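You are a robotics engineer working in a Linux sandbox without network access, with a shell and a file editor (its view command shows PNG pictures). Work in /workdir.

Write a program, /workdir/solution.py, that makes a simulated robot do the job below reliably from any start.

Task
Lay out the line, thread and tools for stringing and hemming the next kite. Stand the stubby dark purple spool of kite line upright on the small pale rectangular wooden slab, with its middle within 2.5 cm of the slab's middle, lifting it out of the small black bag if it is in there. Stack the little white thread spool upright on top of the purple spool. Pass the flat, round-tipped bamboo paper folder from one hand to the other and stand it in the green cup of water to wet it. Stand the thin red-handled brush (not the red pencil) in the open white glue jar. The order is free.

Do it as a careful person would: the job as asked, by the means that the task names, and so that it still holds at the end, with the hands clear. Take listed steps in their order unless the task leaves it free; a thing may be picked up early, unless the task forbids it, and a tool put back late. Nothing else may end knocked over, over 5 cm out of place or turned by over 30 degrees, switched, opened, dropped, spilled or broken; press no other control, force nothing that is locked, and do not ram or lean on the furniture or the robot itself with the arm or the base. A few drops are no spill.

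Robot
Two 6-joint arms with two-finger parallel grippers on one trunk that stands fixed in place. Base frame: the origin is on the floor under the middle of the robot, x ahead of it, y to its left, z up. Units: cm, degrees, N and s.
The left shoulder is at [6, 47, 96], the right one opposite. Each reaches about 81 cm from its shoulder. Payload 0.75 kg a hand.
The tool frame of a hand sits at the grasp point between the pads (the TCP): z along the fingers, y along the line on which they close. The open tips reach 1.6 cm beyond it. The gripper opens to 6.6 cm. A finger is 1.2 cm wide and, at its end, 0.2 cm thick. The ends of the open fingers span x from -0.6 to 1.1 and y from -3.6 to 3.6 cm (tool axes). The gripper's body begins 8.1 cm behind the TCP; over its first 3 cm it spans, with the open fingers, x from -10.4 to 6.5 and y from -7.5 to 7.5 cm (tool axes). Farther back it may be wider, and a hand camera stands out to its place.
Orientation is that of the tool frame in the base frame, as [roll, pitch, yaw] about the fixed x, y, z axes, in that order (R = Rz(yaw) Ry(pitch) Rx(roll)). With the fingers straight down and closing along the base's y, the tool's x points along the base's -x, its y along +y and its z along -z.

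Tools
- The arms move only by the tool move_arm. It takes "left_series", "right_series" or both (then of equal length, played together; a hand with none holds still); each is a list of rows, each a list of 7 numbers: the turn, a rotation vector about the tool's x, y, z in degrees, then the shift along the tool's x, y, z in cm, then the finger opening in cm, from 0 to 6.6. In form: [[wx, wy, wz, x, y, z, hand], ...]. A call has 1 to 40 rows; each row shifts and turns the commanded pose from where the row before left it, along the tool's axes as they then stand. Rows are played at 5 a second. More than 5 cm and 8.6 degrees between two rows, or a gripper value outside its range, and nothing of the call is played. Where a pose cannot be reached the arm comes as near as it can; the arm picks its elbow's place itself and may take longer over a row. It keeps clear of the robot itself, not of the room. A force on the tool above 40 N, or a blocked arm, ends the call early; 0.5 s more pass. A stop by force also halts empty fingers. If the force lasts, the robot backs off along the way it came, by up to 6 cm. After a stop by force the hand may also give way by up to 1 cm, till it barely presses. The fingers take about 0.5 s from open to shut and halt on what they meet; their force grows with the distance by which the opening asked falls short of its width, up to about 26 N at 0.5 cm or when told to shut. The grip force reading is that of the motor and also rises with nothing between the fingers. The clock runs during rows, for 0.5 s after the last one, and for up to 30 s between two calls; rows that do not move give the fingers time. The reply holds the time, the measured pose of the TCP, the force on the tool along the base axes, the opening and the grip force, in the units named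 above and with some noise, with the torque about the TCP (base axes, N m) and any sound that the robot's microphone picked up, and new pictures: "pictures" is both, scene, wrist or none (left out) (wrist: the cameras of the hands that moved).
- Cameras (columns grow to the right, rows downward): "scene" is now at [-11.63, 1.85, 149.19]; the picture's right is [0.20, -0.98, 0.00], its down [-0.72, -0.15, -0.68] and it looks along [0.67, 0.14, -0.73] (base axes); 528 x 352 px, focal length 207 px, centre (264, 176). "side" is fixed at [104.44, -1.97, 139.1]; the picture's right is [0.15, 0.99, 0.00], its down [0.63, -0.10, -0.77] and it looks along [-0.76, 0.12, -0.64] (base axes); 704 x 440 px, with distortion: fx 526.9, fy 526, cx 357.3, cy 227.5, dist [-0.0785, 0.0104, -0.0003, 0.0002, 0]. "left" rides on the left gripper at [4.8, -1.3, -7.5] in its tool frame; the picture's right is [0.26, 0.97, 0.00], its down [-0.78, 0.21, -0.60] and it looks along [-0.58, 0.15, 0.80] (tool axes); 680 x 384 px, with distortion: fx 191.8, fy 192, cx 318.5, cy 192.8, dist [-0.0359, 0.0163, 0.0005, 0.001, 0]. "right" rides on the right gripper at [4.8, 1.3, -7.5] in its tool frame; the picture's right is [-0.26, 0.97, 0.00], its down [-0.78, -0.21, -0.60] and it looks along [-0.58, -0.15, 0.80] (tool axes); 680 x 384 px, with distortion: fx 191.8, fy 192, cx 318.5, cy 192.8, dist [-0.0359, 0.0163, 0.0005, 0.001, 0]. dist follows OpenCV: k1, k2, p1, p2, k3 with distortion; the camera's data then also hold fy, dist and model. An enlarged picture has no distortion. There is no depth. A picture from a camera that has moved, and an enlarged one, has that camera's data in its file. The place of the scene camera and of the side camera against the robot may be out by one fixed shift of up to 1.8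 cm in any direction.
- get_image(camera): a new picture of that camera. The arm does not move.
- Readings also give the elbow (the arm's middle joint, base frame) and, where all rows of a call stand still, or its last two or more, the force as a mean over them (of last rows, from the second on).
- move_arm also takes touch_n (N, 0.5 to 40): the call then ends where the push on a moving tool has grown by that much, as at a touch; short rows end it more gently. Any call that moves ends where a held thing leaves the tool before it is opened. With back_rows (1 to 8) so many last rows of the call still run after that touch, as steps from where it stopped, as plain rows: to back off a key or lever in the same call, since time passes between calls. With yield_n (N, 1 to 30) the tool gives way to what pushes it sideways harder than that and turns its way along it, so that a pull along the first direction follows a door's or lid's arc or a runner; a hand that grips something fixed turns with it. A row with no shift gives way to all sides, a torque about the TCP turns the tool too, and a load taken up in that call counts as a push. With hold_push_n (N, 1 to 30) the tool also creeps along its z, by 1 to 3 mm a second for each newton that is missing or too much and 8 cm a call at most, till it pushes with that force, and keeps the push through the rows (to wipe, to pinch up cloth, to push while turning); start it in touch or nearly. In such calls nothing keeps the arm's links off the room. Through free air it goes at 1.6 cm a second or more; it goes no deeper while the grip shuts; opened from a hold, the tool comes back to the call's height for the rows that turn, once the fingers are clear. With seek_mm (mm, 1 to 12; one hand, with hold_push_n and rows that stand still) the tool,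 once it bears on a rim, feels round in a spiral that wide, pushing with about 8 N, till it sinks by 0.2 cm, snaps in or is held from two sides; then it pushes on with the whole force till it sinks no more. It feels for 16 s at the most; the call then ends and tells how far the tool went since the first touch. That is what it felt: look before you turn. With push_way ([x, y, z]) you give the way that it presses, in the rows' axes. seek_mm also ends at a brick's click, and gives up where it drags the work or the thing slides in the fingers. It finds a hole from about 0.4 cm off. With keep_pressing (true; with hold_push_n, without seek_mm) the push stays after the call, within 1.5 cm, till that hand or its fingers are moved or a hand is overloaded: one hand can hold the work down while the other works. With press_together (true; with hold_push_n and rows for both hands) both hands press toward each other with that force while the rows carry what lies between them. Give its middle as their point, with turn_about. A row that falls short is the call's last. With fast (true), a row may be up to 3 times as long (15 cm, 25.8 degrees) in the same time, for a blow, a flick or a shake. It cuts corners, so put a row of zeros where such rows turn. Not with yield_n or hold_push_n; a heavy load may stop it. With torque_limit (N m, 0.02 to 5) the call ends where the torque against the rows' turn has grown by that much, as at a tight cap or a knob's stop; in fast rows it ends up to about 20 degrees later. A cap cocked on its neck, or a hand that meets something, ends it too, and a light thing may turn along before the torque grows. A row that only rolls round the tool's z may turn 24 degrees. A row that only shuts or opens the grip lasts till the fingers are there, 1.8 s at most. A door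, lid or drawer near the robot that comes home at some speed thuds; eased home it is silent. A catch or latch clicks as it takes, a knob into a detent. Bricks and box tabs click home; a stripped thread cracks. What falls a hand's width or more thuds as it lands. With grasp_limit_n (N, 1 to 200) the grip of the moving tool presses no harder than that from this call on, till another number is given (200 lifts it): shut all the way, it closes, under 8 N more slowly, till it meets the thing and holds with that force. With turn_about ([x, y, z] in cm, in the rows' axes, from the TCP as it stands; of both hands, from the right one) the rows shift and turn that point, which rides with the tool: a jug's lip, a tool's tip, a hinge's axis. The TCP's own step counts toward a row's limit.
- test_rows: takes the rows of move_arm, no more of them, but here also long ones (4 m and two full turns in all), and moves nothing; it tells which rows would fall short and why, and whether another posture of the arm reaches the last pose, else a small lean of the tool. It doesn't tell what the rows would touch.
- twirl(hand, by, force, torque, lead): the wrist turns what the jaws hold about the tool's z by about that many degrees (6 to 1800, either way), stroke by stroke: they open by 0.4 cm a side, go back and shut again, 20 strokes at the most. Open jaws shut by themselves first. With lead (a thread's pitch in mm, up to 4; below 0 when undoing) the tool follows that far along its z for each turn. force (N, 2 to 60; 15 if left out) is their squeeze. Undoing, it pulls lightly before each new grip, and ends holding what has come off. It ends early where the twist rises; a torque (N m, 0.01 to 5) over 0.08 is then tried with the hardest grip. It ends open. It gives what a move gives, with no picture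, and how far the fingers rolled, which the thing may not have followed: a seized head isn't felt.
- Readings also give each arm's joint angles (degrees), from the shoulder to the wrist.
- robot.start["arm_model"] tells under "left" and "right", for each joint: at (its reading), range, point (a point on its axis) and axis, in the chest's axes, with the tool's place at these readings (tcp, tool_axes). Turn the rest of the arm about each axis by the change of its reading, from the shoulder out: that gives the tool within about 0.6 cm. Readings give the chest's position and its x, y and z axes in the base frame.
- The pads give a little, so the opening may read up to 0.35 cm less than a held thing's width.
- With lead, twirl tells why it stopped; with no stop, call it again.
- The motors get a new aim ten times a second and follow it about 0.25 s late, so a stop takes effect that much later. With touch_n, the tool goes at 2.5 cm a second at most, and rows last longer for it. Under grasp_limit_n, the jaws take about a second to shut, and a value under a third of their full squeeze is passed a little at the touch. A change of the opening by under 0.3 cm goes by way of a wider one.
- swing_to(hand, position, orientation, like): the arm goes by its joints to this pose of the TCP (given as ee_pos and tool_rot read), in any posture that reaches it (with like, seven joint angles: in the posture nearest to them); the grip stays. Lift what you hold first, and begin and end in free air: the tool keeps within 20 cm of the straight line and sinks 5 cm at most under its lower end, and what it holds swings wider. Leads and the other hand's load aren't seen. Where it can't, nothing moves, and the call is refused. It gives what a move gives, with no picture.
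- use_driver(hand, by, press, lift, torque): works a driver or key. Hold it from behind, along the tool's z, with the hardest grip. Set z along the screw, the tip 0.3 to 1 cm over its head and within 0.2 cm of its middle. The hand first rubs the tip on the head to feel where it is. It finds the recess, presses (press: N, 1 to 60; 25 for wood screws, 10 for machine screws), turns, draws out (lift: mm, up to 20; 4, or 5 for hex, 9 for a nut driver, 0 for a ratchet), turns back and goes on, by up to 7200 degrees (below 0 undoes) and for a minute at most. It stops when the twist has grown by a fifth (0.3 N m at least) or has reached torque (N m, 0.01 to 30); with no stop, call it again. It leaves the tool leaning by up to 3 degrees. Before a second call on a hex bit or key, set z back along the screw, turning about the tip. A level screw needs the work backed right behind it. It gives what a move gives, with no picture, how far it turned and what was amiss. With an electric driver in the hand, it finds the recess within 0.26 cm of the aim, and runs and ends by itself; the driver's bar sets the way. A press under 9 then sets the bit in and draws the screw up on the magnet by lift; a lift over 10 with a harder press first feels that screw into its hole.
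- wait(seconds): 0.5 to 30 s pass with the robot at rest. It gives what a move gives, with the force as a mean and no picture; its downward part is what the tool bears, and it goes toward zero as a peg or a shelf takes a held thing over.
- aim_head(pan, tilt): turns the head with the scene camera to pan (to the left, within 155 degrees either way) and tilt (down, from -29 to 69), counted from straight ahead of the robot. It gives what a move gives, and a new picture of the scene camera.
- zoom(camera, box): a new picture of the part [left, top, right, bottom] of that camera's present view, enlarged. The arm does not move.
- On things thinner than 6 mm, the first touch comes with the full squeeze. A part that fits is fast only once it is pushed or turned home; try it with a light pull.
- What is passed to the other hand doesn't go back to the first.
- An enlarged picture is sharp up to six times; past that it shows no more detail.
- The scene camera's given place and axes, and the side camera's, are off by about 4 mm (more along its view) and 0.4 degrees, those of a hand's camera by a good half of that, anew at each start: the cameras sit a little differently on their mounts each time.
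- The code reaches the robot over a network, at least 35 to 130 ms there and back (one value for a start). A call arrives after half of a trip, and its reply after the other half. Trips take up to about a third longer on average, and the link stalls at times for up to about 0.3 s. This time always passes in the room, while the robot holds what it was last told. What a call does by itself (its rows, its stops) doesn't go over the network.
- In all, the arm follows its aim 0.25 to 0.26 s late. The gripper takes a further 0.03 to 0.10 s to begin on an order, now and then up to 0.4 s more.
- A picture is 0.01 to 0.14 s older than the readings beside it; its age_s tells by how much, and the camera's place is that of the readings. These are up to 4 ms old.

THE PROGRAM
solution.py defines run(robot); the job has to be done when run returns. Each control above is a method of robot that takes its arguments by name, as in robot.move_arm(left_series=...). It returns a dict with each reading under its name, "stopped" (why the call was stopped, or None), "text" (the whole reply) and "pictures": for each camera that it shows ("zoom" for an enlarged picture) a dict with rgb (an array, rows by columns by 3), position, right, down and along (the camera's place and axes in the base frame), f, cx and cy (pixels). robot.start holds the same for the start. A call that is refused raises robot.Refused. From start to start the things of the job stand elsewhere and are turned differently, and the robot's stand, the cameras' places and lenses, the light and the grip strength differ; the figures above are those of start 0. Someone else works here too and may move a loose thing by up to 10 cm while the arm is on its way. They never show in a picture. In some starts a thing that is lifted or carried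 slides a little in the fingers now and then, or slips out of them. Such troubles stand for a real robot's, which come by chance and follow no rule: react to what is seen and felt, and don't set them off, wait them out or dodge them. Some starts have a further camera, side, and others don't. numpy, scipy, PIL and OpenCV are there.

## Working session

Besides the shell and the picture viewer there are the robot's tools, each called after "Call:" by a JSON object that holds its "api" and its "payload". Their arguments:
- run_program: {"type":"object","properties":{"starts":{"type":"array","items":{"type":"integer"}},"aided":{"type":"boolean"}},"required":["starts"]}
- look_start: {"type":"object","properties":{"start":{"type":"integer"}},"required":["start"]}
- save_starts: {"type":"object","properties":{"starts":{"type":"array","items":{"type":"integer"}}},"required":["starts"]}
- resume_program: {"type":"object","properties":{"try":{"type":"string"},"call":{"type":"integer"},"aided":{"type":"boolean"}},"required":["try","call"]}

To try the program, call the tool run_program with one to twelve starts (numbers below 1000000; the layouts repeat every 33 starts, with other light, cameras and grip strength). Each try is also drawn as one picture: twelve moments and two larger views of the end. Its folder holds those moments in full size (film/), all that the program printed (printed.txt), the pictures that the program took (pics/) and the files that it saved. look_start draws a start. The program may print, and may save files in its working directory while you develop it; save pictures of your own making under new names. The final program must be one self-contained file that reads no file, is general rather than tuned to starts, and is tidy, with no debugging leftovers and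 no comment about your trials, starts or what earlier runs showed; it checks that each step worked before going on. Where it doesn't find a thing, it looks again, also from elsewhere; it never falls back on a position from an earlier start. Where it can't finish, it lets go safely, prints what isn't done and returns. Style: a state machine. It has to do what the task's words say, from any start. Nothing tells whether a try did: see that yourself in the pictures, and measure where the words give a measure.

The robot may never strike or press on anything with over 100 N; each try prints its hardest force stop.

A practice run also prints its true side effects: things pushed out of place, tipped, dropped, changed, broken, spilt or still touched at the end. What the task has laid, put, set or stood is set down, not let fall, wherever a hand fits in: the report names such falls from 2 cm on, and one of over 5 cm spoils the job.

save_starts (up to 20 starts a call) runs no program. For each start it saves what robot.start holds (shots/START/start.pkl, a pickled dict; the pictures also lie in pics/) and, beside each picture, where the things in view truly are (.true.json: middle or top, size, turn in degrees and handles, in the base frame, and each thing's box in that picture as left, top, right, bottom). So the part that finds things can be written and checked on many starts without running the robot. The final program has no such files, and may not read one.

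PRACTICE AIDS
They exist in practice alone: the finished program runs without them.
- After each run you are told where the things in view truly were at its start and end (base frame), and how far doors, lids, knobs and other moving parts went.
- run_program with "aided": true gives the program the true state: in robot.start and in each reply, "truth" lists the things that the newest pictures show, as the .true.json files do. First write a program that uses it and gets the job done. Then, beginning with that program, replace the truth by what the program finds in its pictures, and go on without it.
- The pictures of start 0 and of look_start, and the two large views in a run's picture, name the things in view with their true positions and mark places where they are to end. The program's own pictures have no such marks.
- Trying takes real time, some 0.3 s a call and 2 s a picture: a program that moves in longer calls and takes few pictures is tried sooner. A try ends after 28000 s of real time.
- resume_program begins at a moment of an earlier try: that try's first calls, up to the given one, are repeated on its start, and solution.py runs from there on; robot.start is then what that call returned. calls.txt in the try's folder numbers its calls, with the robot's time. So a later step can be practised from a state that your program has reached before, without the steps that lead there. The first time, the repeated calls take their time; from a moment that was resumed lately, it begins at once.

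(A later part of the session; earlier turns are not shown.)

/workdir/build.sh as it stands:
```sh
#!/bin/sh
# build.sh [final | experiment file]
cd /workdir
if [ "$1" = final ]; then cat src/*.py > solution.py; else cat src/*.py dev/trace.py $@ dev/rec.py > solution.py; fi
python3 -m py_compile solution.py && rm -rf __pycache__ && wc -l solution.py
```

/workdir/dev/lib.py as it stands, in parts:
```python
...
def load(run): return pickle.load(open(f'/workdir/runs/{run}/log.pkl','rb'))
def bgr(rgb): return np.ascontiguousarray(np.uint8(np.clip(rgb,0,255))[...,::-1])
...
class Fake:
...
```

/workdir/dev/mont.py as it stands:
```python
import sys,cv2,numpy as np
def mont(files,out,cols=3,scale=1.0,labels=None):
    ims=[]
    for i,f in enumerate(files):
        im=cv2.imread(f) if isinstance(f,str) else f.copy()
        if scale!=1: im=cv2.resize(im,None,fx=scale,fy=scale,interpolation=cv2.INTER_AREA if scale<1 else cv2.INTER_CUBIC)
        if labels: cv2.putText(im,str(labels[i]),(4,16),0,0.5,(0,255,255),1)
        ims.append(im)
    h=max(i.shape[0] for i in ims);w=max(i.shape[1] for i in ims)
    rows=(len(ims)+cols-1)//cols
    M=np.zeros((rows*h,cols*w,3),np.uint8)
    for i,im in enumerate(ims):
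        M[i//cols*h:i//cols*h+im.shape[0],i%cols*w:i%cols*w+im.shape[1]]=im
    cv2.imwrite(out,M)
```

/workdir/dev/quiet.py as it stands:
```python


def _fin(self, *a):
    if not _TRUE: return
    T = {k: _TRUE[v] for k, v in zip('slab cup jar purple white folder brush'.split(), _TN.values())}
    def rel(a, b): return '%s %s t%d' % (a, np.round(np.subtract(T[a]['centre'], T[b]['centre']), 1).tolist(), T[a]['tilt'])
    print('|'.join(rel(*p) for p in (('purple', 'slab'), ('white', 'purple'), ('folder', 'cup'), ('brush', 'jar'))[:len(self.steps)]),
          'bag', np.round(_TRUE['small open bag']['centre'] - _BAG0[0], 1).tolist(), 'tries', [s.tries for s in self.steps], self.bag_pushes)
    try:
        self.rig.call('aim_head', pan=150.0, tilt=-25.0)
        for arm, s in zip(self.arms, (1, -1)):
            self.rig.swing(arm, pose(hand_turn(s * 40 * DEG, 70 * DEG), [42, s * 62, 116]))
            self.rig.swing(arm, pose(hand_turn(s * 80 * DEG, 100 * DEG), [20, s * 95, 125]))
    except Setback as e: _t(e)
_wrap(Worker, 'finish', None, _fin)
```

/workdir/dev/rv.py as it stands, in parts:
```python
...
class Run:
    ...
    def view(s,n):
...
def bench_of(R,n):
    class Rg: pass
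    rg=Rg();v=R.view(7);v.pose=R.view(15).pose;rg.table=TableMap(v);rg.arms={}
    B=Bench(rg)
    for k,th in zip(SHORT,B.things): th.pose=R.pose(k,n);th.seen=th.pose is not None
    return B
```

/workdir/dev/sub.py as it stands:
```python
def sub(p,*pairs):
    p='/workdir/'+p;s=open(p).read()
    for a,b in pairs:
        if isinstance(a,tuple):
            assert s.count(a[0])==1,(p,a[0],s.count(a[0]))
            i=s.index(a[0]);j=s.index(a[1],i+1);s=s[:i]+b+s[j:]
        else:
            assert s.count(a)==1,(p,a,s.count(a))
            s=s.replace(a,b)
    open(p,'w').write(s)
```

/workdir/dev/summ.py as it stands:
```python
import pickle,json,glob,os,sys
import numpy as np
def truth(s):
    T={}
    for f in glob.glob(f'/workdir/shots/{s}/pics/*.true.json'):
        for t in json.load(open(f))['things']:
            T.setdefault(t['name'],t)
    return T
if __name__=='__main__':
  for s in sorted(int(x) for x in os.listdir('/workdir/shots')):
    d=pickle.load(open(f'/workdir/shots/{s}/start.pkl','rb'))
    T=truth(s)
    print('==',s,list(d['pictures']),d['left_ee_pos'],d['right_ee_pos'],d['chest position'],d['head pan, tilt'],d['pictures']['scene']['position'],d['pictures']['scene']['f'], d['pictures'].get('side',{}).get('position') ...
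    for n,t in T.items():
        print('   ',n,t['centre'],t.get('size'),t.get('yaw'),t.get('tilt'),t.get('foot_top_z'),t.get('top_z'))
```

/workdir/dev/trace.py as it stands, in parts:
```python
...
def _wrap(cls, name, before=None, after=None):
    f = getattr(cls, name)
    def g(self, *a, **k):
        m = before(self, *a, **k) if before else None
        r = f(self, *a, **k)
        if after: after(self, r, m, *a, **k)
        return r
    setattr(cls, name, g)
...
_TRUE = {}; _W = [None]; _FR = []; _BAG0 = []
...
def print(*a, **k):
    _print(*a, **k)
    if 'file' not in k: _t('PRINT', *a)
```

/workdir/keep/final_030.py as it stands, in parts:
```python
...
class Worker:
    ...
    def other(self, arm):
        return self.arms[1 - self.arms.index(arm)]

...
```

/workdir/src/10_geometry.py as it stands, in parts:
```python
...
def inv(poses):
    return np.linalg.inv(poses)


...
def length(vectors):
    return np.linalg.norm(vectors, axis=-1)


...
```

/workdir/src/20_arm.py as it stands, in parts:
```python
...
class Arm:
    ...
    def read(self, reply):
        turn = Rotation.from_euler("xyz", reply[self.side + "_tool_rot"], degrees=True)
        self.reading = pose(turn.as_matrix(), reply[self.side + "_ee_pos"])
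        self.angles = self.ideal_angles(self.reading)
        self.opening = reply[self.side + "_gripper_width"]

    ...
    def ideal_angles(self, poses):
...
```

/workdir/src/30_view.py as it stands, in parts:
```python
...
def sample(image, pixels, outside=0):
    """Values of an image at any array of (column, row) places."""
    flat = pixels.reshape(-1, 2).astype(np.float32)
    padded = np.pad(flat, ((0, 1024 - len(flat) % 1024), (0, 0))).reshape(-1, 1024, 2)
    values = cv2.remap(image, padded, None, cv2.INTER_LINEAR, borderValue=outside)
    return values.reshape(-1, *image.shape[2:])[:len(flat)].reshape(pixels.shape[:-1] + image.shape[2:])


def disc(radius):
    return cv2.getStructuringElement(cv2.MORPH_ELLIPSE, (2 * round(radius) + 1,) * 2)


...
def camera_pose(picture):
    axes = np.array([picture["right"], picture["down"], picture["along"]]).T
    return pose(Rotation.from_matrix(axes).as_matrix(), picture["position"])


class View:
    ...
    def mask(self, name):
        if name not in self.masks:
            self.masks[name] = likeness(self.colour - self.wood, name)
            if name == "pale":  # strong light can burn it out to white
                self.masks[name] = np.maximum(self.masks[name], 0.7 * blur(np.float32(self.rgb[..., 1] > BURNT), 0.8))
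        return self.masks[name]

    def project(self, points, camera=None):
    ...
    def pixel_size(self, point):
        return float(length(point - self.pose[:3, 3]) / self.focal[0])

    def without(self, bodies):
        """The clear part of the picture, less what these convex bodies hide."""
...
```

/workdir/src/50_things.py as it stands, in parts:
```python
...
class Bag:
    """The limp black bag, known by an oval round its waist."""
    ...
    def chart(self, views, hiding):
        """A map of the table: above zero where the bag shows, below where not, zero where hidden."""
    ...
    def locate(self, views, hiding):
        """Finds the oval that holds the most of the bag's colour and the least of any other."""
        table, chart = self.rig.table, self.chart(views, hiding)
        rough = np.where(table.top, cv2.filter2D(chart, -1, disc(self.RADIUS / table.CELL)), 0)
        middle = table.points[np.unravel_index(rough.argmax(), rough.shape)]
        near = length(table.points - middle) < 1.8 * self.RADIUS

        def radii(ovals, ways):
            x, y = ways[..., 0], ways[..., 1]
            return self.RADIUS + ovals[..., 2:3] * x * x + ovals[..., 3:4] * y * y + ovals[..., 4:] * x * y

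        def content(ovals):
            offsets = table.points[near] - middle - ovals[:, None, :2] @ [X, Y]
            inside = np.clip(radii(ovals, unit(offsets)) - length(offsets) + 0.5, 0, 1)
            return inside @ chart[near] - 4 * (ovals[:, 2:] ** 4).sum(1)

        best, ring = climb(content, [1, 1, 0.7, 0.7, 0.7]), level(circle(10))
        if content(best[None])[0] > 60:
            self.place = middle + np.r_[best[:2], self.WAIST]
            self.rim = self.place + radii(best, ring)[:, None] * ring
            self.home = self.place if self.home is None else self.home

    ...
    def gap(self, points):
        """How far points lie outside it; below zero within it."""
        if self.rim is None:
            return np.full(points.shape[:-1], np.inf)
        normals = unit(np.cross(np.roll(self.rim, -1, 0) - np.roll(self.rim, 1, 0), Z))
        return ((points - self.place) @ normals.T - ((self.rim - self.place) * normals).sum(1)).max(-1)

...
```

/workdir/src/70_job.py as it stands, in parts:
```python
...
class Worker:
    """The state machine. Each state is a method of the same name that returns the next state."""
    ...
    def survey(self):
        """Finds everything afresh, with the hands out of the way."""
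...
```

View /tmp/seq439.png

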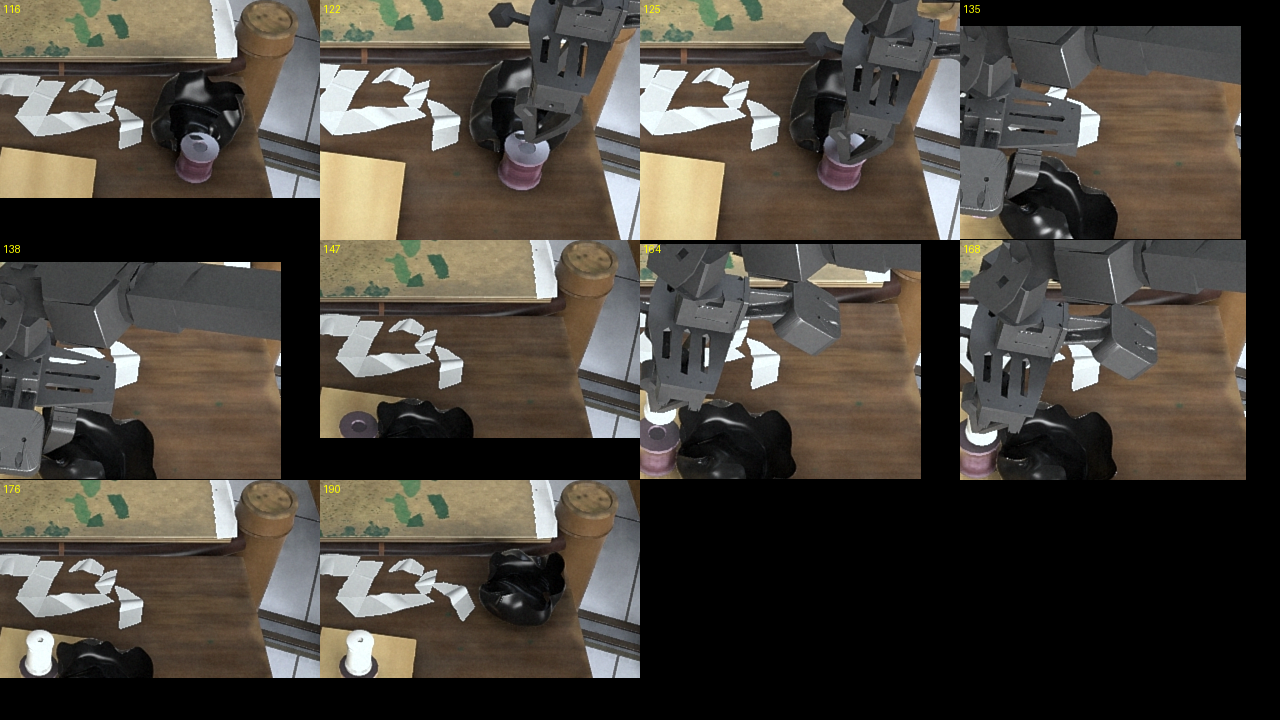

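```bash
cd /workdir && cat dev/exp_bag.py dev/lib.py dev/tsurvey.py dev/trace.py dev/rec.py; for r in 016 017 018 019; do echo -n "$r: "; ls -d runs/${r}_*/log.pkl 2>/dev/null | sed 's/.*start//;s/.log.pkl//' | tr '\n' ' '; echo; done; nproc; cat runs/034_start439/pics/114_right.json | head -c 700; ls runs/034_start439/pics | sed -n 95,125p | grep png | tr '\n' ' '
```

```text
_init = Worker.__init__
def _i2(self, r):
    _init(self, r); self.steps = self.steps[2:3]
Worker.__init__ = _i2
"""dev helpers: loads src into this namespace and replays logs"""
import glob,pickle,sys,time,os
sys.path.insert(0,'/workdir/dev')
from mont import mont
for _f in sorted(glob.glob('/workdir/src/*.py')): exec(compile(open(_f).read(),_f,'exec'))
np.set_printoptions(precision=2,suppress=True,linewidth=200,sign=' ',floatmode='fixed')
def load(run): return pickle.load(open(f'/workdir/runs/{run}/log.pkl','rb'))
def bgr(rgb): return np.ascontiguousarray(np.uint8(np.clip(rgb,0,255))[...,::-1])
def crop(view,point,half,out=300,im=None,gamma=1):
    c=view.project(np.array(point,float));h=half/view.pixel_size(np.array(point,float));k=out/2/h
    M=np.float32([[k,0,out/2-k*c[0]],[0,k,out/2-k*c[1]]])
    im=bgr(255*(np.clip(view.rgb,0,255)/255)**gamma) if im is None else im
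    return cv2.warpAffine(im,M,(out,out),flags=cv2.INTER_CUBIC),M
class Fake:
    class Refused(Exception):pass
    def __init__(s,start,log): s.start=start;s.log=log;s.i=0
    def __getattr__(s,name):
        def f(**k):
            n,_,r=s.log[s.i][:3];s.i+=1
            assert n==name,(n,name,s.i)
            if isinstance(r,str): raise s.Refused(r)
            return r
        return f
def truths(start,log):
    T={}
    for r in [start]+[l[2] for l in log]:
        if not isinstance(r,str):
            for t in r.get('truth',[]): T.setdefault(t['name'],t)
    return T
def ds(s):
    V,T=pickle.load(open(f'/workdir/dev/ds/{s}.pkl','rb'));out={}
    for n,d in V.items():
        v=View(d['pic'],d['pose']);v.clear=np.float32(d['clear']);v.wood=d['wood'];out[n]=v
    return out,T
TN=dict(purple='line spool',slab='dye sample board',white='thread spool',folder='bamboo paper folder',cup='rinse cup',brush='glue brush',jar='glue jar',bag='small open bag')
"""replay of all surveys with the present source"""
exec(open('/workdir/dev/rv.py').read())
from multiprocessing import Pool
LAST=[0];_bf=best_fit
def best_fit(f):
    r=_bf(f);LAST[0]=r[0];return r
def surveys(R): return [n for n in sorted(R.vinfo) if n>7 and R.vinfo[n][5][1]>800]
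def job(d):
    R=Run(d.split('/')[-1]);out=[]
    S=surveys(R);B=bench_of(R,16)
    for th in B.things: th.pose=None;th.seen=False
    B.slab.pose=R.pose('slab',16)
    fr=np.polyfit([complex(*R.truth(k,16)['centre'][:2]) for k in SHORT],[complex(*R.pose(k,16)[:2,3]) for k in SHORT],1) if all(R.pose(k,16) is not None for k in SHORT) else [1,complex(*(R.pose('slab',16)[:2,3]-R.truth('slab',16)['centre'][:2]))]
    for n in S[:7]:
        V=[R.view(k) for k in (n,n-5,n-4)]
        for k,th in zip(SHORT,B.things):
            t=R.truth(k,n);c=np.polyval(fr,complex(*t['centre'][:2]));c=np.array([c.real,c.imag,t['centre'][2]])
            if th.is_stick and c[2]>76: th.pose=pose(place=c)
            t0=time.process_time()
            th.seen=B.locate(th,V)
            out.append((k,bool(th.is_stick and c[2]>76),round(LAST[0],2),'%s/%d'%(R.name[-3:],n),round(float(length(th.place-c)),1) if th.seen else 99,time.process_time()-t0))
        for th,v in B.vessels.items():
            if th.seen and th.stands:
                d=length(np.cross(th.place-v.place,th.pose[:3,2]))
                out.append(('cross '+th.name,True,-round(float(d),2),'%s/%d'%(R.name[-3:],n),0 if Step(th,v,'',()).holds_good() else 9,0))
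        R.cache={}
    return out
cv2.setNumThreads(1)
import time
rows=sorted(sum(Pool(2).map(job,sorted(sum([glob.glob('/workdir/runs/'+a) for a in sys.argv[1:]],[]))),[]))
for key in sorted({r[:2] for r in rows}):
    rr=[r for r in rows if r[:2]==key]
    print(key,len(rr),'med',rr[len(rr)//2][2],'t%.1f'%np.mean([r[5] for r in rr]),*['%.2f@%s'%r[2:4] for r in rr[:5]],'OFF',[r[2:5] for r in rr if r[4]>1.5])


# ---- development trace
import time as _time
_TR = [open('trace.txt', 'w', buffering=1)]
_N = [0]; _LAST = [0]; _EXTRA = []
np.set_printoptions(precision=2, suppress=True, linewidth=200, floatmode='fixed')
def _t(*a): print('%3d' % _N[0], *a, file=_TR[0])
def _wrap(cls, name, before=None, after=None):
    f = getattr(cls, name)
    def g(self, *a, **k):
        m = before(self, *a, **k) if before else None
        r = f(self, *a, **k)
        if after: after(self, r, m, *a, **k)
        return r
    setattr(cls, name, g)
def _count(self, *a, **k): _N[0] += 1
_TRUE = {}; _W = [None]; _FR = []; _BAG0 = []
_TN = dict(zip(['slab', 'cup', 'glue jar', 'purple spool', 'white spool', 'paper folder', 'brush'], ['dye sample board', 'rinse cup', 'glue jar', 'line spool', 'thread spool', 'bamboo paper folder', 'glue brush']))
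def _true(th):
    if not _FR:
        ok = [t for t in _W[0].bench.things if t.seen and _TN[t.name] in _TRUE and length(t.place - _TRUE[_TN[t.name]]['centre']) < 3.5]
        _FR.append(np.polyfit([complex(*_TRUE[_TN[t.name]]['centre'][:2]) for t in ok], [complex(*t.place[:2]) for t in ok], 1))
    t = _TRUE[_TN[th.name]]; c = np.polyval(_FR[0], complex(*t['centre'][:2]))
    return np.array([c.real, c.imag, t['centre'][2]]), t
def _held():
    w = _W[0]
    if not _TRUE or w is None or not w.bench.slab.seen: return ''
    _true(w.bench.slab); b = _TRUE.get('small open bag'); o = ''
    if b:
        if not _BAG0: _BAG0.append(np.array(b['centre']))
        if length(b['centre'] - _BAG0[-1]) > .25: _BAG0.append(np.array(b['centre'])); o = ' BAG %s' % (b['centre'] - _BAG0[0])
    if w.grip is None: return o
    th = w.step.thing; P = w.arm.pose @ w.grip; c, t = _true(th)
    a = (np.arcsin if th.is_stick else np.arccos)(min(1, abs(P[2, 2]))) / DEG
    return 'HELD %s %.0f/%d' % ((c - P[:3, 3]) @ w.arm.pose[:3, :3], a, t['tilt']) + o
_wrap(Worker, '__init__', lambda self, r: _W.__setitem__(0, self))
def _called(self, r, m, c, **k):
    for t in r.get('truth', []): _TRUE[t['name']] = t
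    if r.get('stopped'): _t('STOP', r['stopped'])
    for l in r.get('text', '').split('\n'):
        if 'sound' in l.lower() or 'heard' in l.lower(): _t('SOUND', l[:150])
_wrap(Rig, 'call', _count, _called)
for _s in State: _wrap(Worker, _s.name.lower(), lambda self, n=_s.name: _t('==', n, self.step and self.step.thing.name, self.arm and self.arm.side, 'cpu %.0f' % _time.process_time()))
_bf = best_fit
def best_fit(f):
    r = _bf(f); _LAST[0] = r[0]; return r
def _desc(P): return '%s ax%s' % (P[:3, 3], P[:3, 2])
_wrap(Bench, 'locate', lambda self, th, *a, **k: th.pose, lambda self, r, m, th, views, *a, **k: (
    _t('  loc', th.name, r, '%.2f' % _LAST[0], _desc(th.pose) if r else '', 'd%.2f' % length(th.place - m[:3, 3]) if r and m is not None else ''),
    _EXTRA.append(('loc', _N[0], th.name, th.pose, _LAST[0]))))
_wrap(Worker, 'refit_grip', lambda self, v: self.grip, lambda self, r, m, v: (
    _t('  refit %.2f' % _LAST[0], difference(self.grip, m) * [1, 1, 1, 57, 57, 57], 'w', self.arm.opening, _held()), _EXTRA.append(('refit', _N[0], self.step.thing.name, self.arm.pose, m, self.grip, _true(self.step.thing) if _TRUE else None)),
    _EXTRA.append(('loc', _N[0], self.step.thing.name, self.arm.pose @ self.grip, _LAST[0]))))
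_wrap(Arm, 'learn', lambda self, *a: self.pose, lambda self, r, m, c, cov: _t('  learn', self.side, difference(self.pose, m) * [1, 1, 1, 57, 57, 57], 'res %.2f sd %.2f' % (length(difference(c @ inv(self.camera), self.pose)[:3]), np.sqrt(np.trace(cov[:3, :3])))))
def _ht(P): return 'tilt %.0f cant %.0f head %.0f' % (np.arccos(min(1, -P[2, 2])) / DEG, np.arcsin(P[2, 1]) / DEG, bearing(-P[:3, 0] + P[:3, 2] * 0) / DEG)
_wrap(Rig, 'move', None, lambda self, r, m, arm, stops, *a, **k: _t('  move', arm.side, len(stops), stops[-1][:3, 3], _ht(stops[-1]), 'err', difference(arm.pose, stops[-1])[:3], 'slack %.0f' % arm.slack(arm.pose), _held()))
_wrap(Rig, 'grip', None, lambda self, r, m, arm, *o: _t('  grip', arm.side, arm.opening))
_wrap(Planner, 'picking', None, lambda self, r, m, arm, th, *a: _t('  plan', th.name, arm.side, '%.2f' % r.cost, (_ht(r.pose) + ' hold %.1f' % (inv(th.pose) @ r.pose)[2, 3]) if r else ''))
_wrap(Bag, 'locate', None, lambda self, r, *a: _t('  bag', self.place, self.rim is not None and self.place - self.home))
_wrap(Bag, 'stirred', None, lambda self, r, m, a, b: _t('  stirred', r, dilate(erode(a * b < -0.08, 1), 1).sum() * .16, _TRUE and _TRUE['small open bag']['centre'] - _BAG0[0]))
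_wrap(Planner, 'poking', None, lambda self, r, m, arm, *a: _t('  poke', arm.side, '%.2f' % r.cost, _ht(r.pose) if r else ''))
def _viewed(self, v, m, *a, **k): _EXTRA.append(('view', _N[0], v.pose, np.packbits(v.clear > .5), v.wood, v.rgb.shape))
_wrap(Rig, 'hand_view', None, _viewed); _wrap(Rig, 'scene_view', None, _viewed)
_print = print
def print(*a, **k):
    _print(*a, **k)
    if 'file' not in k: _t('PRINT', *a)


# ---- development recorder
import pickle as _pickle, time as _time, traceback as _tb
class _Rec:
    def __init__(s, robot):
        s._r = robot; s.start = robot.start; s.Refused = robot.Refused; s.log = []
    def __getattr__(s, name):
        def f(**k):
            try: r = getattr(s._r, name)(**k)
            except s.Refused as e:
                s.log.append((name, k, str(e))); raise
            s.log.append((name, k, r)); return r
        return f
_run = run
def run(robot):
    rec = _Rec(robot)
    try: _run(rec)
    except Exception: print(_tb.format_exc())
    _pickle.dump((robot.start, rec.log, globals().get('_EXTRA')), open('log.pkl', 'wb'))
016: 287 
017: 287 
018: 230 270 271 273 282 284 285 287 
019: 300 301 304 309 311 320 321 337 
2
{"position": [37.77, -41.9, 106.49], "right": [-0.8066, 0.591, 0.0081], "down": [0.3481, 0.4639, 0.8146], "along": [0.4776, 0.6599, -0.5799], "f": 191.8, "cx": 318.5, "cy": 192.8, "fy": 192.0, "dist": [-0.0359, 0.0163, 0.0005, 0.001, 0], "model": "radial", "age_s": 0.078}091_left.png 092_zoom.png 103_left.png 104_zoom.png 106_left.png 107_zoom.png 113_left.png 114_right.png 115_zoom.png 116_zoom.png 117_zoom.png 118_zoom.png 121_right.png 122_zoom.png 124_right.png 
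```

```bash
cd /workdir && cat > dev/exp_gap.py <<'EOF'

def _gap(self, r, *a):
    b = _W[0].bench
    if b.purple.seen and self.rim is not None and _TRUE:
        d = b.purple.place - self.place
        t = np.subtract(_TRUE['line spool']['centre'], _TRUE['small open bag']['centre'])
        if length(t) < 13: print('gap %.1f off %s true %s' % (self.gap(b.purple.place), d[:2].round(1), t[:2].round(1)), end='; ')
_wrap(Bag, 'locate', None, _gap)
for _n in ('unbag', 'unsnag', 'return_bag'): _wrap(Worker, _n, lambda self, n=_n: print(n, end='; '))
EOF
./build.sh dev/exp_bag.py dev/exp_gap.py dev/quiet.py
```

```text
1830 solution.py
```

Call:
{"api": "run_program", "payload": {"starts": [439], "aided": true}}

```text
start 439: the program ran to its end; ended at 139 s after 105 calls; force stops 0; side effects: black bag was pushed out of place; picture: runs/035_start439/film.png
truly, at the start (base frame, cm): line spool middle [47.0, -22.6, 73.8], turned 80.0 degrees; dye sample board middle [40.7, -4.7, 72.2], turned 80.0 degrees; thread spool middle [26.4, -5.6, 73.9], turned 169.0 degrees; bamboo paper folder middle [37.1, -28.4, 72.1], turned 179.0 degrees; rinse cup middle [44.3, 18.3, 76.1], turned 13.0 degrees; glue brush middle [28.0, 15.3, 72.1], turned -116.0 degrees; glue jar middle [52.5, 7.6, 76.4], turned -16.0 degrees; paper offcut middle [54.0, -8.7, 72.0], its own corners [[51.8, -4.8, 71.8], [52.8, -10.0, 72.2], [55.7, -13.0, 71.8], [54.9, -2.6, 71.8]], 100% lying open; paper offcut middle [57.2, -5.3, 71.9], its own corners [[55.0, -2.3, 71.8], [51.9, -4.5, 71.8], [60.8, -8.6, 71.8], [60.5, -5.3, 71.8]], 100% lying open; paper offcut middle [60.2, -2.0, 71.9], its own corners [[58.2, -0.7, 72.3], [58.5, -4.4, 71.9], [61.7, -5.5, 71.8],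 [61.8, 0.5, 71.8]], 100% lying open; small open bag middle [53.0, -23.3, 73.7]; paper offcut middle [53.5, -15.8, 72.0], its own corners [[49.9, -14.4, 71.8], [51.0, -17.0, 71.8], [54.4, -17.3, 72.1], [56.8, -14.5, 71.8]], 100% lying open; paper offcut middle [57.3, -13.5, 72.0], its own corners [[55.2, -12.7, 71.9], [55.7, -13.7, 71.9], [59.5, -14.9, 71.8], [58.1, -12.8, 71.8]], 100% lying open
truly, at the end (base frame, cm): line spool middle [40.5, -4.9, 74.7], turned -15.0 degrees; dye sample board middle [40.7, -4.7, 72.2], turned 80.0 degrees; thread spool middle [26.4, -5.6, 73.9], turned 169.0 degrees; bamboo paper folder middle [37.1, -28.4, 72.1], turned 179.0 degrees; rinse cup middle [44.3, 18.3, 76.1], turned 13.0 degrees; glue brush middle [28.0, 15.3, 72.1], turned -116.0 degrees; glue jar middle [52.5, 7.6, 76.4], turned -16.0 degrees
gap 0.0 off [-6.60  0.80] true [-6.00  0.70]; unbag; unsnag; gap 49.7 off [ 28.90 -48.50] true [-6.10 -0.70]; gap 31.9 off [ 23.20 -30.80] true [-2.30  5.60]; return_bag; gap 31.8 off [ 23.00 -30.90] true [-2.30  5.60]; return_bag; gap 31.9 off [ 23.20 -30.80] true [-2.30  5.60]; return_bag; gap 31.9 off [ 23.20 -30.80] true [-2.30  5.60]; All done.
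purple [-0.2, -0.2, 2.5] t0 bag [-10.2, 12.8, 0.4] tries [2] 3
```

```bash
cd /workdir && cp keep/final_030.py solution.py; grep -E "==|bag|BAG|plan|purple|stirred" runs/035_start439/trace.txt | cut -c1-170 | head -40; cat dev/rv.py | head -40
```

```text
  0 == START None None cpu 0
  9 == SURVEY None None cpu 4
 15   loc purple spool True 0.66 [ 47.00 -23.36  73.80] ax[0.00 0.00 1.00] 
 15   bag [ 53.56 -24.12  74.30] [0.00 0.00 0.00]
 15 == SEARCH None None cpu 10
 24 == CHOOSE None None cpu 11
 24   plan purple spool left inf 
 24   plan purple spool right 3.20 tilt 0 cant 0 head 0 hold 2.5
 24 == PICK purple spool right cpu 11
 27   loc purple spool True 0.77 [ 47.04 -23.34  73.80] ax[0.00 0.00 1.00] d0.04
 30   loc purple spool True 0.76 [ 47.04 -23.33  73.80] ax[0.00 0.00 1.00] d0.01
 31   move right 2 [ 47.34 -23.33  76.30] tilt 0 cant 0 head 0 err [ 0.05 -0.01 -0.08] slack 29  BAG [-0.70  0.70  0.00]
 32 PRINT unbag
 32 == UNBAG purple spool right cpu 11
 33   move right 1 [ 47.39 -23.36  82.71] tilt 0 cant 0 head 0 err [-0.07  0.06 -0.41] slack 35 HELD [ 0.76  0.04 -0.10] 0/2 BAG [-1.00  1.80  4.10]
 35   move right 1 [ 47.39 -19.86  83.21] tilt 0 cant 0 head 0 err [0.10 0.03 0.09] slack 33 HELD [ 0.81 -0.03 -0.10] 0/2 BAG [-0.90  5.50  4.90]
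 36   stirred True 5.12 [-0.90  5.50  4.90]
 37   move right 1 [ 47.39 -23.36  83.21] tilt 0 cant 0 head 0 err [-0.17  0.01 -0.25] slack 36 HELD [ 0.76  0.01 -0.04] 0/2 BAG [-1.20  2.00  4.40]
 38   stirred True 5.12 [-1.20  2.00  4.40]
 39   move right 1 [ 47.39 -23.36  76.21] tilt 0 cant 0 head 0 err [-0.02 -0.07  0.06] slack 29 HELD [ 0.72 -0.01 -0.03] 0/2 BAG [-0.80  1.10  0.00]
 41   move right 1 [ 47.39 -23.52  83.14] tilt 0 cant -0 head -0 err [-0.01  0.12 -0.09] slack 36  BAG [-0.70  0.80 -0.10]
 41 == UNSNAG purple spool right cpu 12
 43   loc purple spool True 0.76 [ 46.25 -23.36  73.86] ax[0.00 0.00 1.00] d0.78
 45   move right 1 [ 46.22 -23.66  74.97] tilt 0 cant 0 head -96 err [-0.05 -0.18  0.06] slack 29  BAG [-0.70  1.30 -0.20]
 47 == SURVEY purple spool right cpu 12
 54   loc purple spool True 0.69 [ 46.31 -23.41  73.86] ax[0.00 0.00 1.00] d0.08
 54   bag [17.37 25.10 74.30] [-36.19  49.22   0.00]
 54 == CHOOSE purple spool right cpu 14
 54   plan purple spool left inf 
 54   plan purple spool right 0.84 tilt 0 cant 0 head -105 hold 0.8
 54 == PICK purple spool right cpu 15
 57   loc purple spool True 0.70 [ 46.42 -23.39  73.86] ax[0.00 0.00 1.00] d0.12
 60   loc purple spool True 0.66 [ 46.45 -23.35  73.86] ax[0.00 0.00 1.00] d0.05
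 63   move right 1 [ 46.38 -23.64  74.66] tilt 0 cant 0 head -105 err [-0.08  0.02 -0.10] slack 29  BAG [-0.60  1.60 -0.30]
 65   move right 1 [ 46.33 -23.59  77.62] tilt 0 cant 0 head -105 err [-0.00  0.09 -0.14] slack 32 HELD [-0.20  0.05  0.03] 0/0 BAG [-0.60  1.70  1.30]
 65 == PLACE purple spool right cpu 16
 67   move right 3 [40.62 -5.39 78.51] tilt 0 cant 0 head 164 err [ 0.02 -0.12 -0.01] slack 19 HELD [-0.11 -0.12  0.04] 0/1 BAG [-10.90  12.60   1.80]
 70   move right 2 [40.69 -5.52 76.36] tilt 1 cant -1 head 163 err [ 0.01 -0.06 -0.02] slack 17 HELD [ 0.08 -0.05 -0.11] 0/1 BAG [-10.50  12.70   0.80]
 73   move right 1 [40.70 -5.53 75.68] tilt 1 cant -1 head 164 err [-0.10 -0.05 -0.17] slack 16 HELD [ 0.06 -0.14 -0.11] 0/1 BAG [-10.90  12.80   0.40]
 75   move right 1 [40.65 -5.57 82.41] tilt 1 cant -1 head 163 err [-0.16 -0.21 -0.52] slack 23  BAG [-10.20  12.80   0.40]
"""views and poses recorded in a run"""
exec(open('/workdir/dev/lib.py').read())
TH={t.name:t for t in make_things()}
SHORT=dict(zip(['slab','cup','jar','purple','white','folder','brush'],TH))
class Run:
    def __init__(s,name):
        name=sorted(glob.glob(f'/workdir/runs/*{name}'))[-1].split('/')[-1]
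        s.start,s.log,s.extra=load(name);s.name=name;s.cache={}
        s.vinfo={e[1]:e for e in s.extra if e[0]=='view'}
    def view(s,n):
        if n in s.cache: return s.cache[n]
        _,_,P,clear,wood,shape=s.vinfo[n];name,k,r=s.log[n-1]
        pic=list(r['pictures'].values())[0]
        if pic['rgb'].shape!=shape:
            t=[s.log[i][2]['pictures']['zoom'] for i in range(n-4,n)]
            pic=dict(t[0],rgb=stitch([stitch([a['rgb'] for a in row],1) for row in (t[:2],t[2:])],0))
        v=View(pic,P);v.clear=np.float32(np.unpackbits(clear)[:shape[0]*shape[1]].reshape(shape[:2]));v.wood=wood;v.cam=k['camera']
        s.cache[n]=v;return v
    def pose(s,th,n):
        c=[e for e in s.extra if e[0]=='loc' and e[2]==SHORT[th] and e[1]<=n and e[3] is not None]
        return c[-1][3] if c else None
    def truth(s,th,n):
        for _,_,r in s.log[:n][::-1]+[(0,0,s.start)]:
            if not isinstance(r,str):
                for t in r.get('truth',[]):
                    if t['name']==TN[th]: return t
def draw(th,view,at,half,out=260,dots=True,label=None,centre=None):
    im,M=crop(view,at[:3,3] if centre is None else centre,half,out,gamma=.8);nearer=[]
    if dots:
      for part in sorted(th.parts,key=lambda part:view.pixel_size(apply(at,part[0]).mean(0))):
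        e=Edge(view,at,part,nearer);nearer.append(e)
        for p in view.project(apply(at,e.points)): cv2.circle(im,tuple(np.int32((M@np.r_[p,1])*16).tolist()),14,(0,255,0),-1,cv2.LINE_AA,4)
    if label: cv2.putText(im,str(label),(3,14),0,.45,(0,255,255),1,cv2.LINE_AA)
    return im
def T_(n): return TH[SHORT[n]]
def calls(R,state,thing):
    """call ranges of the states in the trace"""
    L=[l for l in open(f'/workdir/runs/{R.name}/trace.txt') if ' == ' in l]+['9999 == END']
    return [(int(a.split()[0]),int(b.split()[0])) for a,b in zip(L,L[1:]) if state in a and SHORT[thing] in a]
def views_in(R,a,b): return [n for n in sorted(R.vinfo) if a<n<=b]
```

```bash
cd /workdir && sed -n 40,70p dev/rv.py; cat > /tmp/tb.py <<'EOF'
exec(open('/workdir/dev/rv.py').read())
R=Run('035_start439');B=bench_of(R,16);T=B.rig.table
S=[n for n in sorted(R.vinfo) if n>7 and R.vinfo[n][5][1]>800];print(S)
ims=[]
for n in S[:2]:
    V=[R.view(k) for k in (n,n-5,n-4)]
    for vs in ([V[0]],[V[1]],[V[2]],V):
        c=B.bag.chart(vs,[])
        im=np.uint8(np.dstack([128+200*c]*3).clip(0,255));im[~T.top,2]=255
        ims.append(im[::-1,::-1])
top=np.vstack([np.hstack(ims[:4]),np.hstack(ims[4:])])
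v=R.view(S[1]);s=bgr(v.rgb);s[v.clear<.5,0]=160
s=cv2.resize(s,(top.shape[1],int(s.shape[0]*top.shape[1]/s.shape[1])))
cv2.imwrite('/tmp/tb.png',np.vstack([top,s]))
EOF
python /tmp/tb.py
```

```text
def views_in(R,a,b): return [n for n in sorted(R.vinfo) if a<n<=b]
def bench_of(R,n):
    class Rg: pass
    rg=Rg();v=R.view(7);v.pose=R.view(15).pose;rg.table=TableMap(v);rg.arms={}
    B=Bench(rg)
    for k,th in zip(SHORT,B.things): th.pose=R.pose(k,n);th.seen=th.pose is not None
    return B
[15, 54, 82, 88, 94, 100]
```

View /tmp/tb.png

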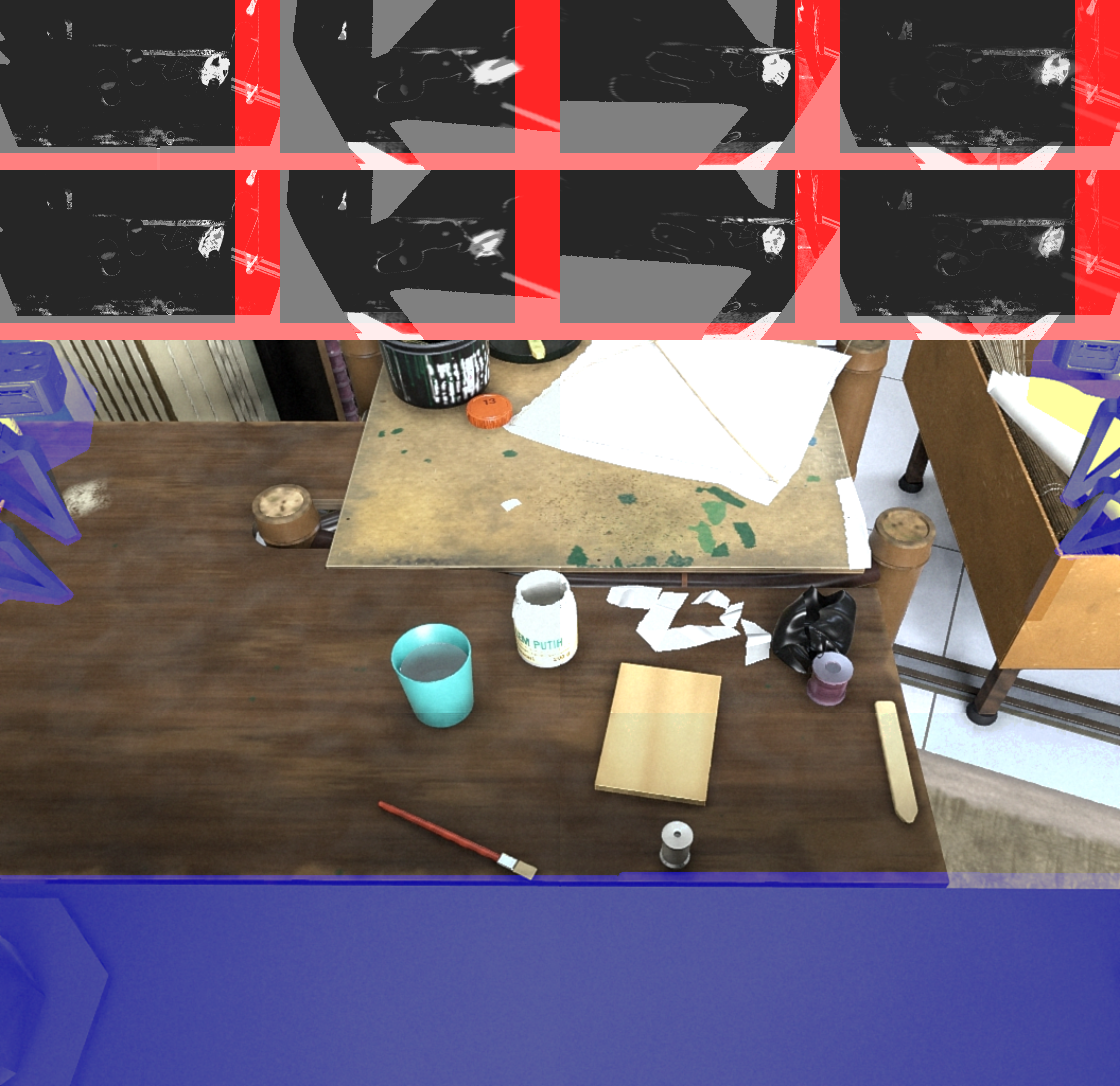

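```bash
cd /workdir && ls shots | head -3 && mkdir -p /tmp/charts && cat > dev/mkcharts.py <<'EOF'
"""rebuilds the surveys of final-build runs from their pictures; saves what the bag finder needs"""
exec(open('/workdir/dev/lib.py').read())
import json
from multiprocessing import Pool
def pic(f):
    j=json.load(open(f[:-4]+'.json'));j['rgb']=cv2.imread(f)[...,::-1].copy();return j
def job(d):
    F=sorted(glob.glob(d+'/pics/*.png'));kind=[f.split('_')[-1][:-4] for f in F]
    start=pickle.load(open('/workdir/shots/0/start.pkl','rb'))
    W=Worker(Fake(start,[]));rig=W.rig;B=W.bench;Q=[]
    start['pictures']={k:pic(f) for k,f in zip(kind,F) if '/000_' in f}
    def call(control,**k):
        f=Q.pop(0);return dict(pictures={f.split('_')[-1][:-4]:pic(f)})
    rig.call=call
    def arms(i):
        for a,f in zip(W.arms,F[i:i+2]):
            a.reading=camera_pose(pic(f))@inv(cam0[a.side]);a.angles=a.ideal_angles(a.reading)
    cam0={a.side:a.camera for a in W.arms}
    S=[i for i in range(len(F)) if kind[i:i+6]==['left','right']+['zoom']*4]
    rig.swing=lambda *a:None;out=[]
    def locate(views,hiding):
        t=rig.table;pts=t.points+Bag.WAIST*Z;per=[]
        for v in views:
            px=v.project(pts)
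            per.append(np.float16([sample(v.without(hiding),px)/v.pixel_size(pts.mean((0,1)))]+[sample(v.mask(m),px) for m in ('black','dark','grey')]))
        out.append((np.array(per),B.purple.place if B.purple.seen else None))
    B.bag.locate=locate;B.things=(B.slab,B.purple,B.white)
    arms(S[0]);Q+=F[S[0]-7:S[0]+6];W.start()
    for i in S[1:]:
        arms(i);Q+=F[i:i+6];W.survey()
    pickle.dump((rig.table.points,rig.table.top,out),open('/tmp/charts/%s.pkl'%d[-3:],'wb'))
    return len(out)
cv2.setNumThreads(1)
print(Pool(2).map(job,sorted(sum([glob.glob('/workdir/runs/%s_*'%a) for a in sys.argv[1:]],[])),1))
EOF
OMP_NUM_THREADS=1 OPENBLAS_NUM_THREADS=1 timeout 570 python dev/mkcharts.py 020 030 031 034 2>&1 | tail -8; ls /tmp/charts | wc -l
```

```text
0
1
10
[8, 5, 7, 5, 5, 5, 5, 7, 5, 7, 8, 6, 5, 5, 5, 5, 5, 5, 6, 5, 5, 5, 5, 5, 5, 7, 5, 5, 5, 5, 5, 6, 6, 6, 5, 5, 5, 5, 5, 5, 6, 6, 6, 6]
44
```

```bash
cd /workdir && cat > /tmp/tc.py <<'EOF'
exec(open('/workdir/dev/lib.py').read())
from summ import truth
D={f[-7:-4]:pickle.load(open(f,'rb')) for f in sorted(glob.glob('/tmp/charts/*.pkl'))}
def chart(per):
    per=np.float32(per);d=np.max([per[:,1],per[:,2],per[:,3]/2],0);c=per[:,0].sum(0)+1e-3
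    return ((d*per[:,0]).sum(0)/c-.45)*(c>.1)
def f(c,r=6.2): return cv2.filter2D(np.float32(c),-1,disc(r/.4))
V={'now':lambda p,top:f(chart(p)),
   'scene':lambda p,top:f(chart(p[:1])),
   'top':lambda p,top:f(chart(p)*top),
   'topneg':lambda p,top:f(np.where(top,chart(p),-.45)),
   'inner':lambda p,top:np.where(ndimage.minimum_filter(top,(31,1)),f(chart(p)),-999),
   'inner r5':lambda p,top:np.where(ndimage.minimum_filter(top,(31,1)),f(chart(p),5),-999)}
for name,fn in V.items():
    rows=[]
    for s,(pts,top,out) in D.items():
        for i,(per,pur) in enumerate(out):
            r=np.where(top,fn(per,top),-999)
            ref=np.where(top&(pts[...,0]>35)&(pts[...,1]<-5),f(chart(per),5),-999);c=pts[np.unravel_index(ref.argmax(),ref.shape)]
            near=length(pts-c)<3;far=length(pts-c)>9
            rf=np.where(far,r,-999)
            rows.append((r[near].max()-rf.max(),r[near].max(),rf.max(),f'{s}/{i}',pts[np.unravel_index(rf.argmax(),rf.shape)][:2].round()))
    rows.sort(key=lambda r:r[0])
    print(name,len(rows),'true min/med %.0f %.0f'%(min(r[1] for r in rows),np.median([r[1] for r in rows])),'false max %.0f'%max(r[2] for r in rows),'wrong',sum(r[0]<0 for r in rows))
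    print('   ',*['%s %.0f/%.0f@%s'%(r[3],r[1],r[2],r[4].astype(int).tolist()) for r in rows[:7]])
    if name=='inner': print('   weakest',*['%s %.0f'%(r[3],r[1]) for r in sorted(rows,key=lambda r:r[1])[:10]])
EOF
python /tmp/tc.py
```

```text
now 243 true min/med 53 264 false max 245 wrong 6
    406/7 197/222@[21, 27] 406/5 199/222@[21, 27] 406/3 200/222@[21, 27] 406/6 201/223@[21, 27] 406/4 202/223@[21, 27] 407/0 240/245@[21, 26] 407/2 244/241@[21, 26]
scene 243 true min/med 59 271 false max 21 wrong 0
    439/0 166/0@[21, 62] 439/1 167/-0@[21, 61] 439/2 168/0@[22, 62] 420/2 181/0@[21, 61] 420/1 182/0@[22, 62] 403/4 59/-124@[31, -32] 398/0 184/-0@[22, 62]
top 243 true min/med 53 264 false max 62 wrong 0
    403/4 53/-51@[31, -32] 406/3 200/49@[20, -23] 406/7 197/40@[20, -23] 406/5 199/40@[20, -23] 406/6 201/40@[20, -23] 406/4 202/40@[20, -23] 439/0 198/16@[20, -23]
topneg 243 true min/med 53 264 false max -23 wrong 0
    424/1 198/-23@[26, 62] 424/2 204/-23@[26, 62] 439/5 193/-44@[27, 62] 439/2 195/-45@[27, 62] 439/1 197/-43@[27, 62] 439/0 198/-45@[27, 62] 424/0 221/-23@[26, 62]
inner 243 true min/med 53 264 false max -10 wrong 0
    424/1 198/-22@[26, 62] 424/2 204/-22@[26, 62] 439/5 193/-45@[27, 62] 439/2 195/-47@[27, 62] 439/1 197/-44@[27, 62] 424/0 221/-22@[26, 62] 439/0 198/-47@[27, 62]
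   weakest 403/4 53 436/3 146 403/0 147 403/1 151 403/2 152 396/3 156 403/3 156 403/6 157 403/5 157 436/0 159
inner r5 243 true min/med 111 184 false max 9 wrong 0
    424/2 121/0@[27, 61] 424/1 124/0@[27, 61] 416/2 129/-0@[27, 62] 416/0 131/-0@[27, 62] 416/1 132/-0@[27, 62] 412/1 136/-0@[27, 62] 424/0 136/-0@[27, 62]
```

```bash
cd /workdir && python - <<'EOF'
exec(open('dev/sub.py').read())
sub('src/50_things.py',
('''        """Finds the oval that holds the most of the bag's colour and the least of any other."""''',
 '''        """Finds the oval on the table that holds the most of the bag's colour and the least of any other."""'''),
('''        rough = np.where(table.top, cv2.filter2D(chart, -1, disc(self.RADIUS / table.CELL)), 0)
''','''        rough = cv2.filter2D(np.where(table.top, chart, chart.min()), -1, disc(self.RADIUS / table.CELL))
'''))
EOF
./build.sh dev/exp_bag.py dev/exp_gap.py dev/quiet.py
```

```text
1830 solution.py
```

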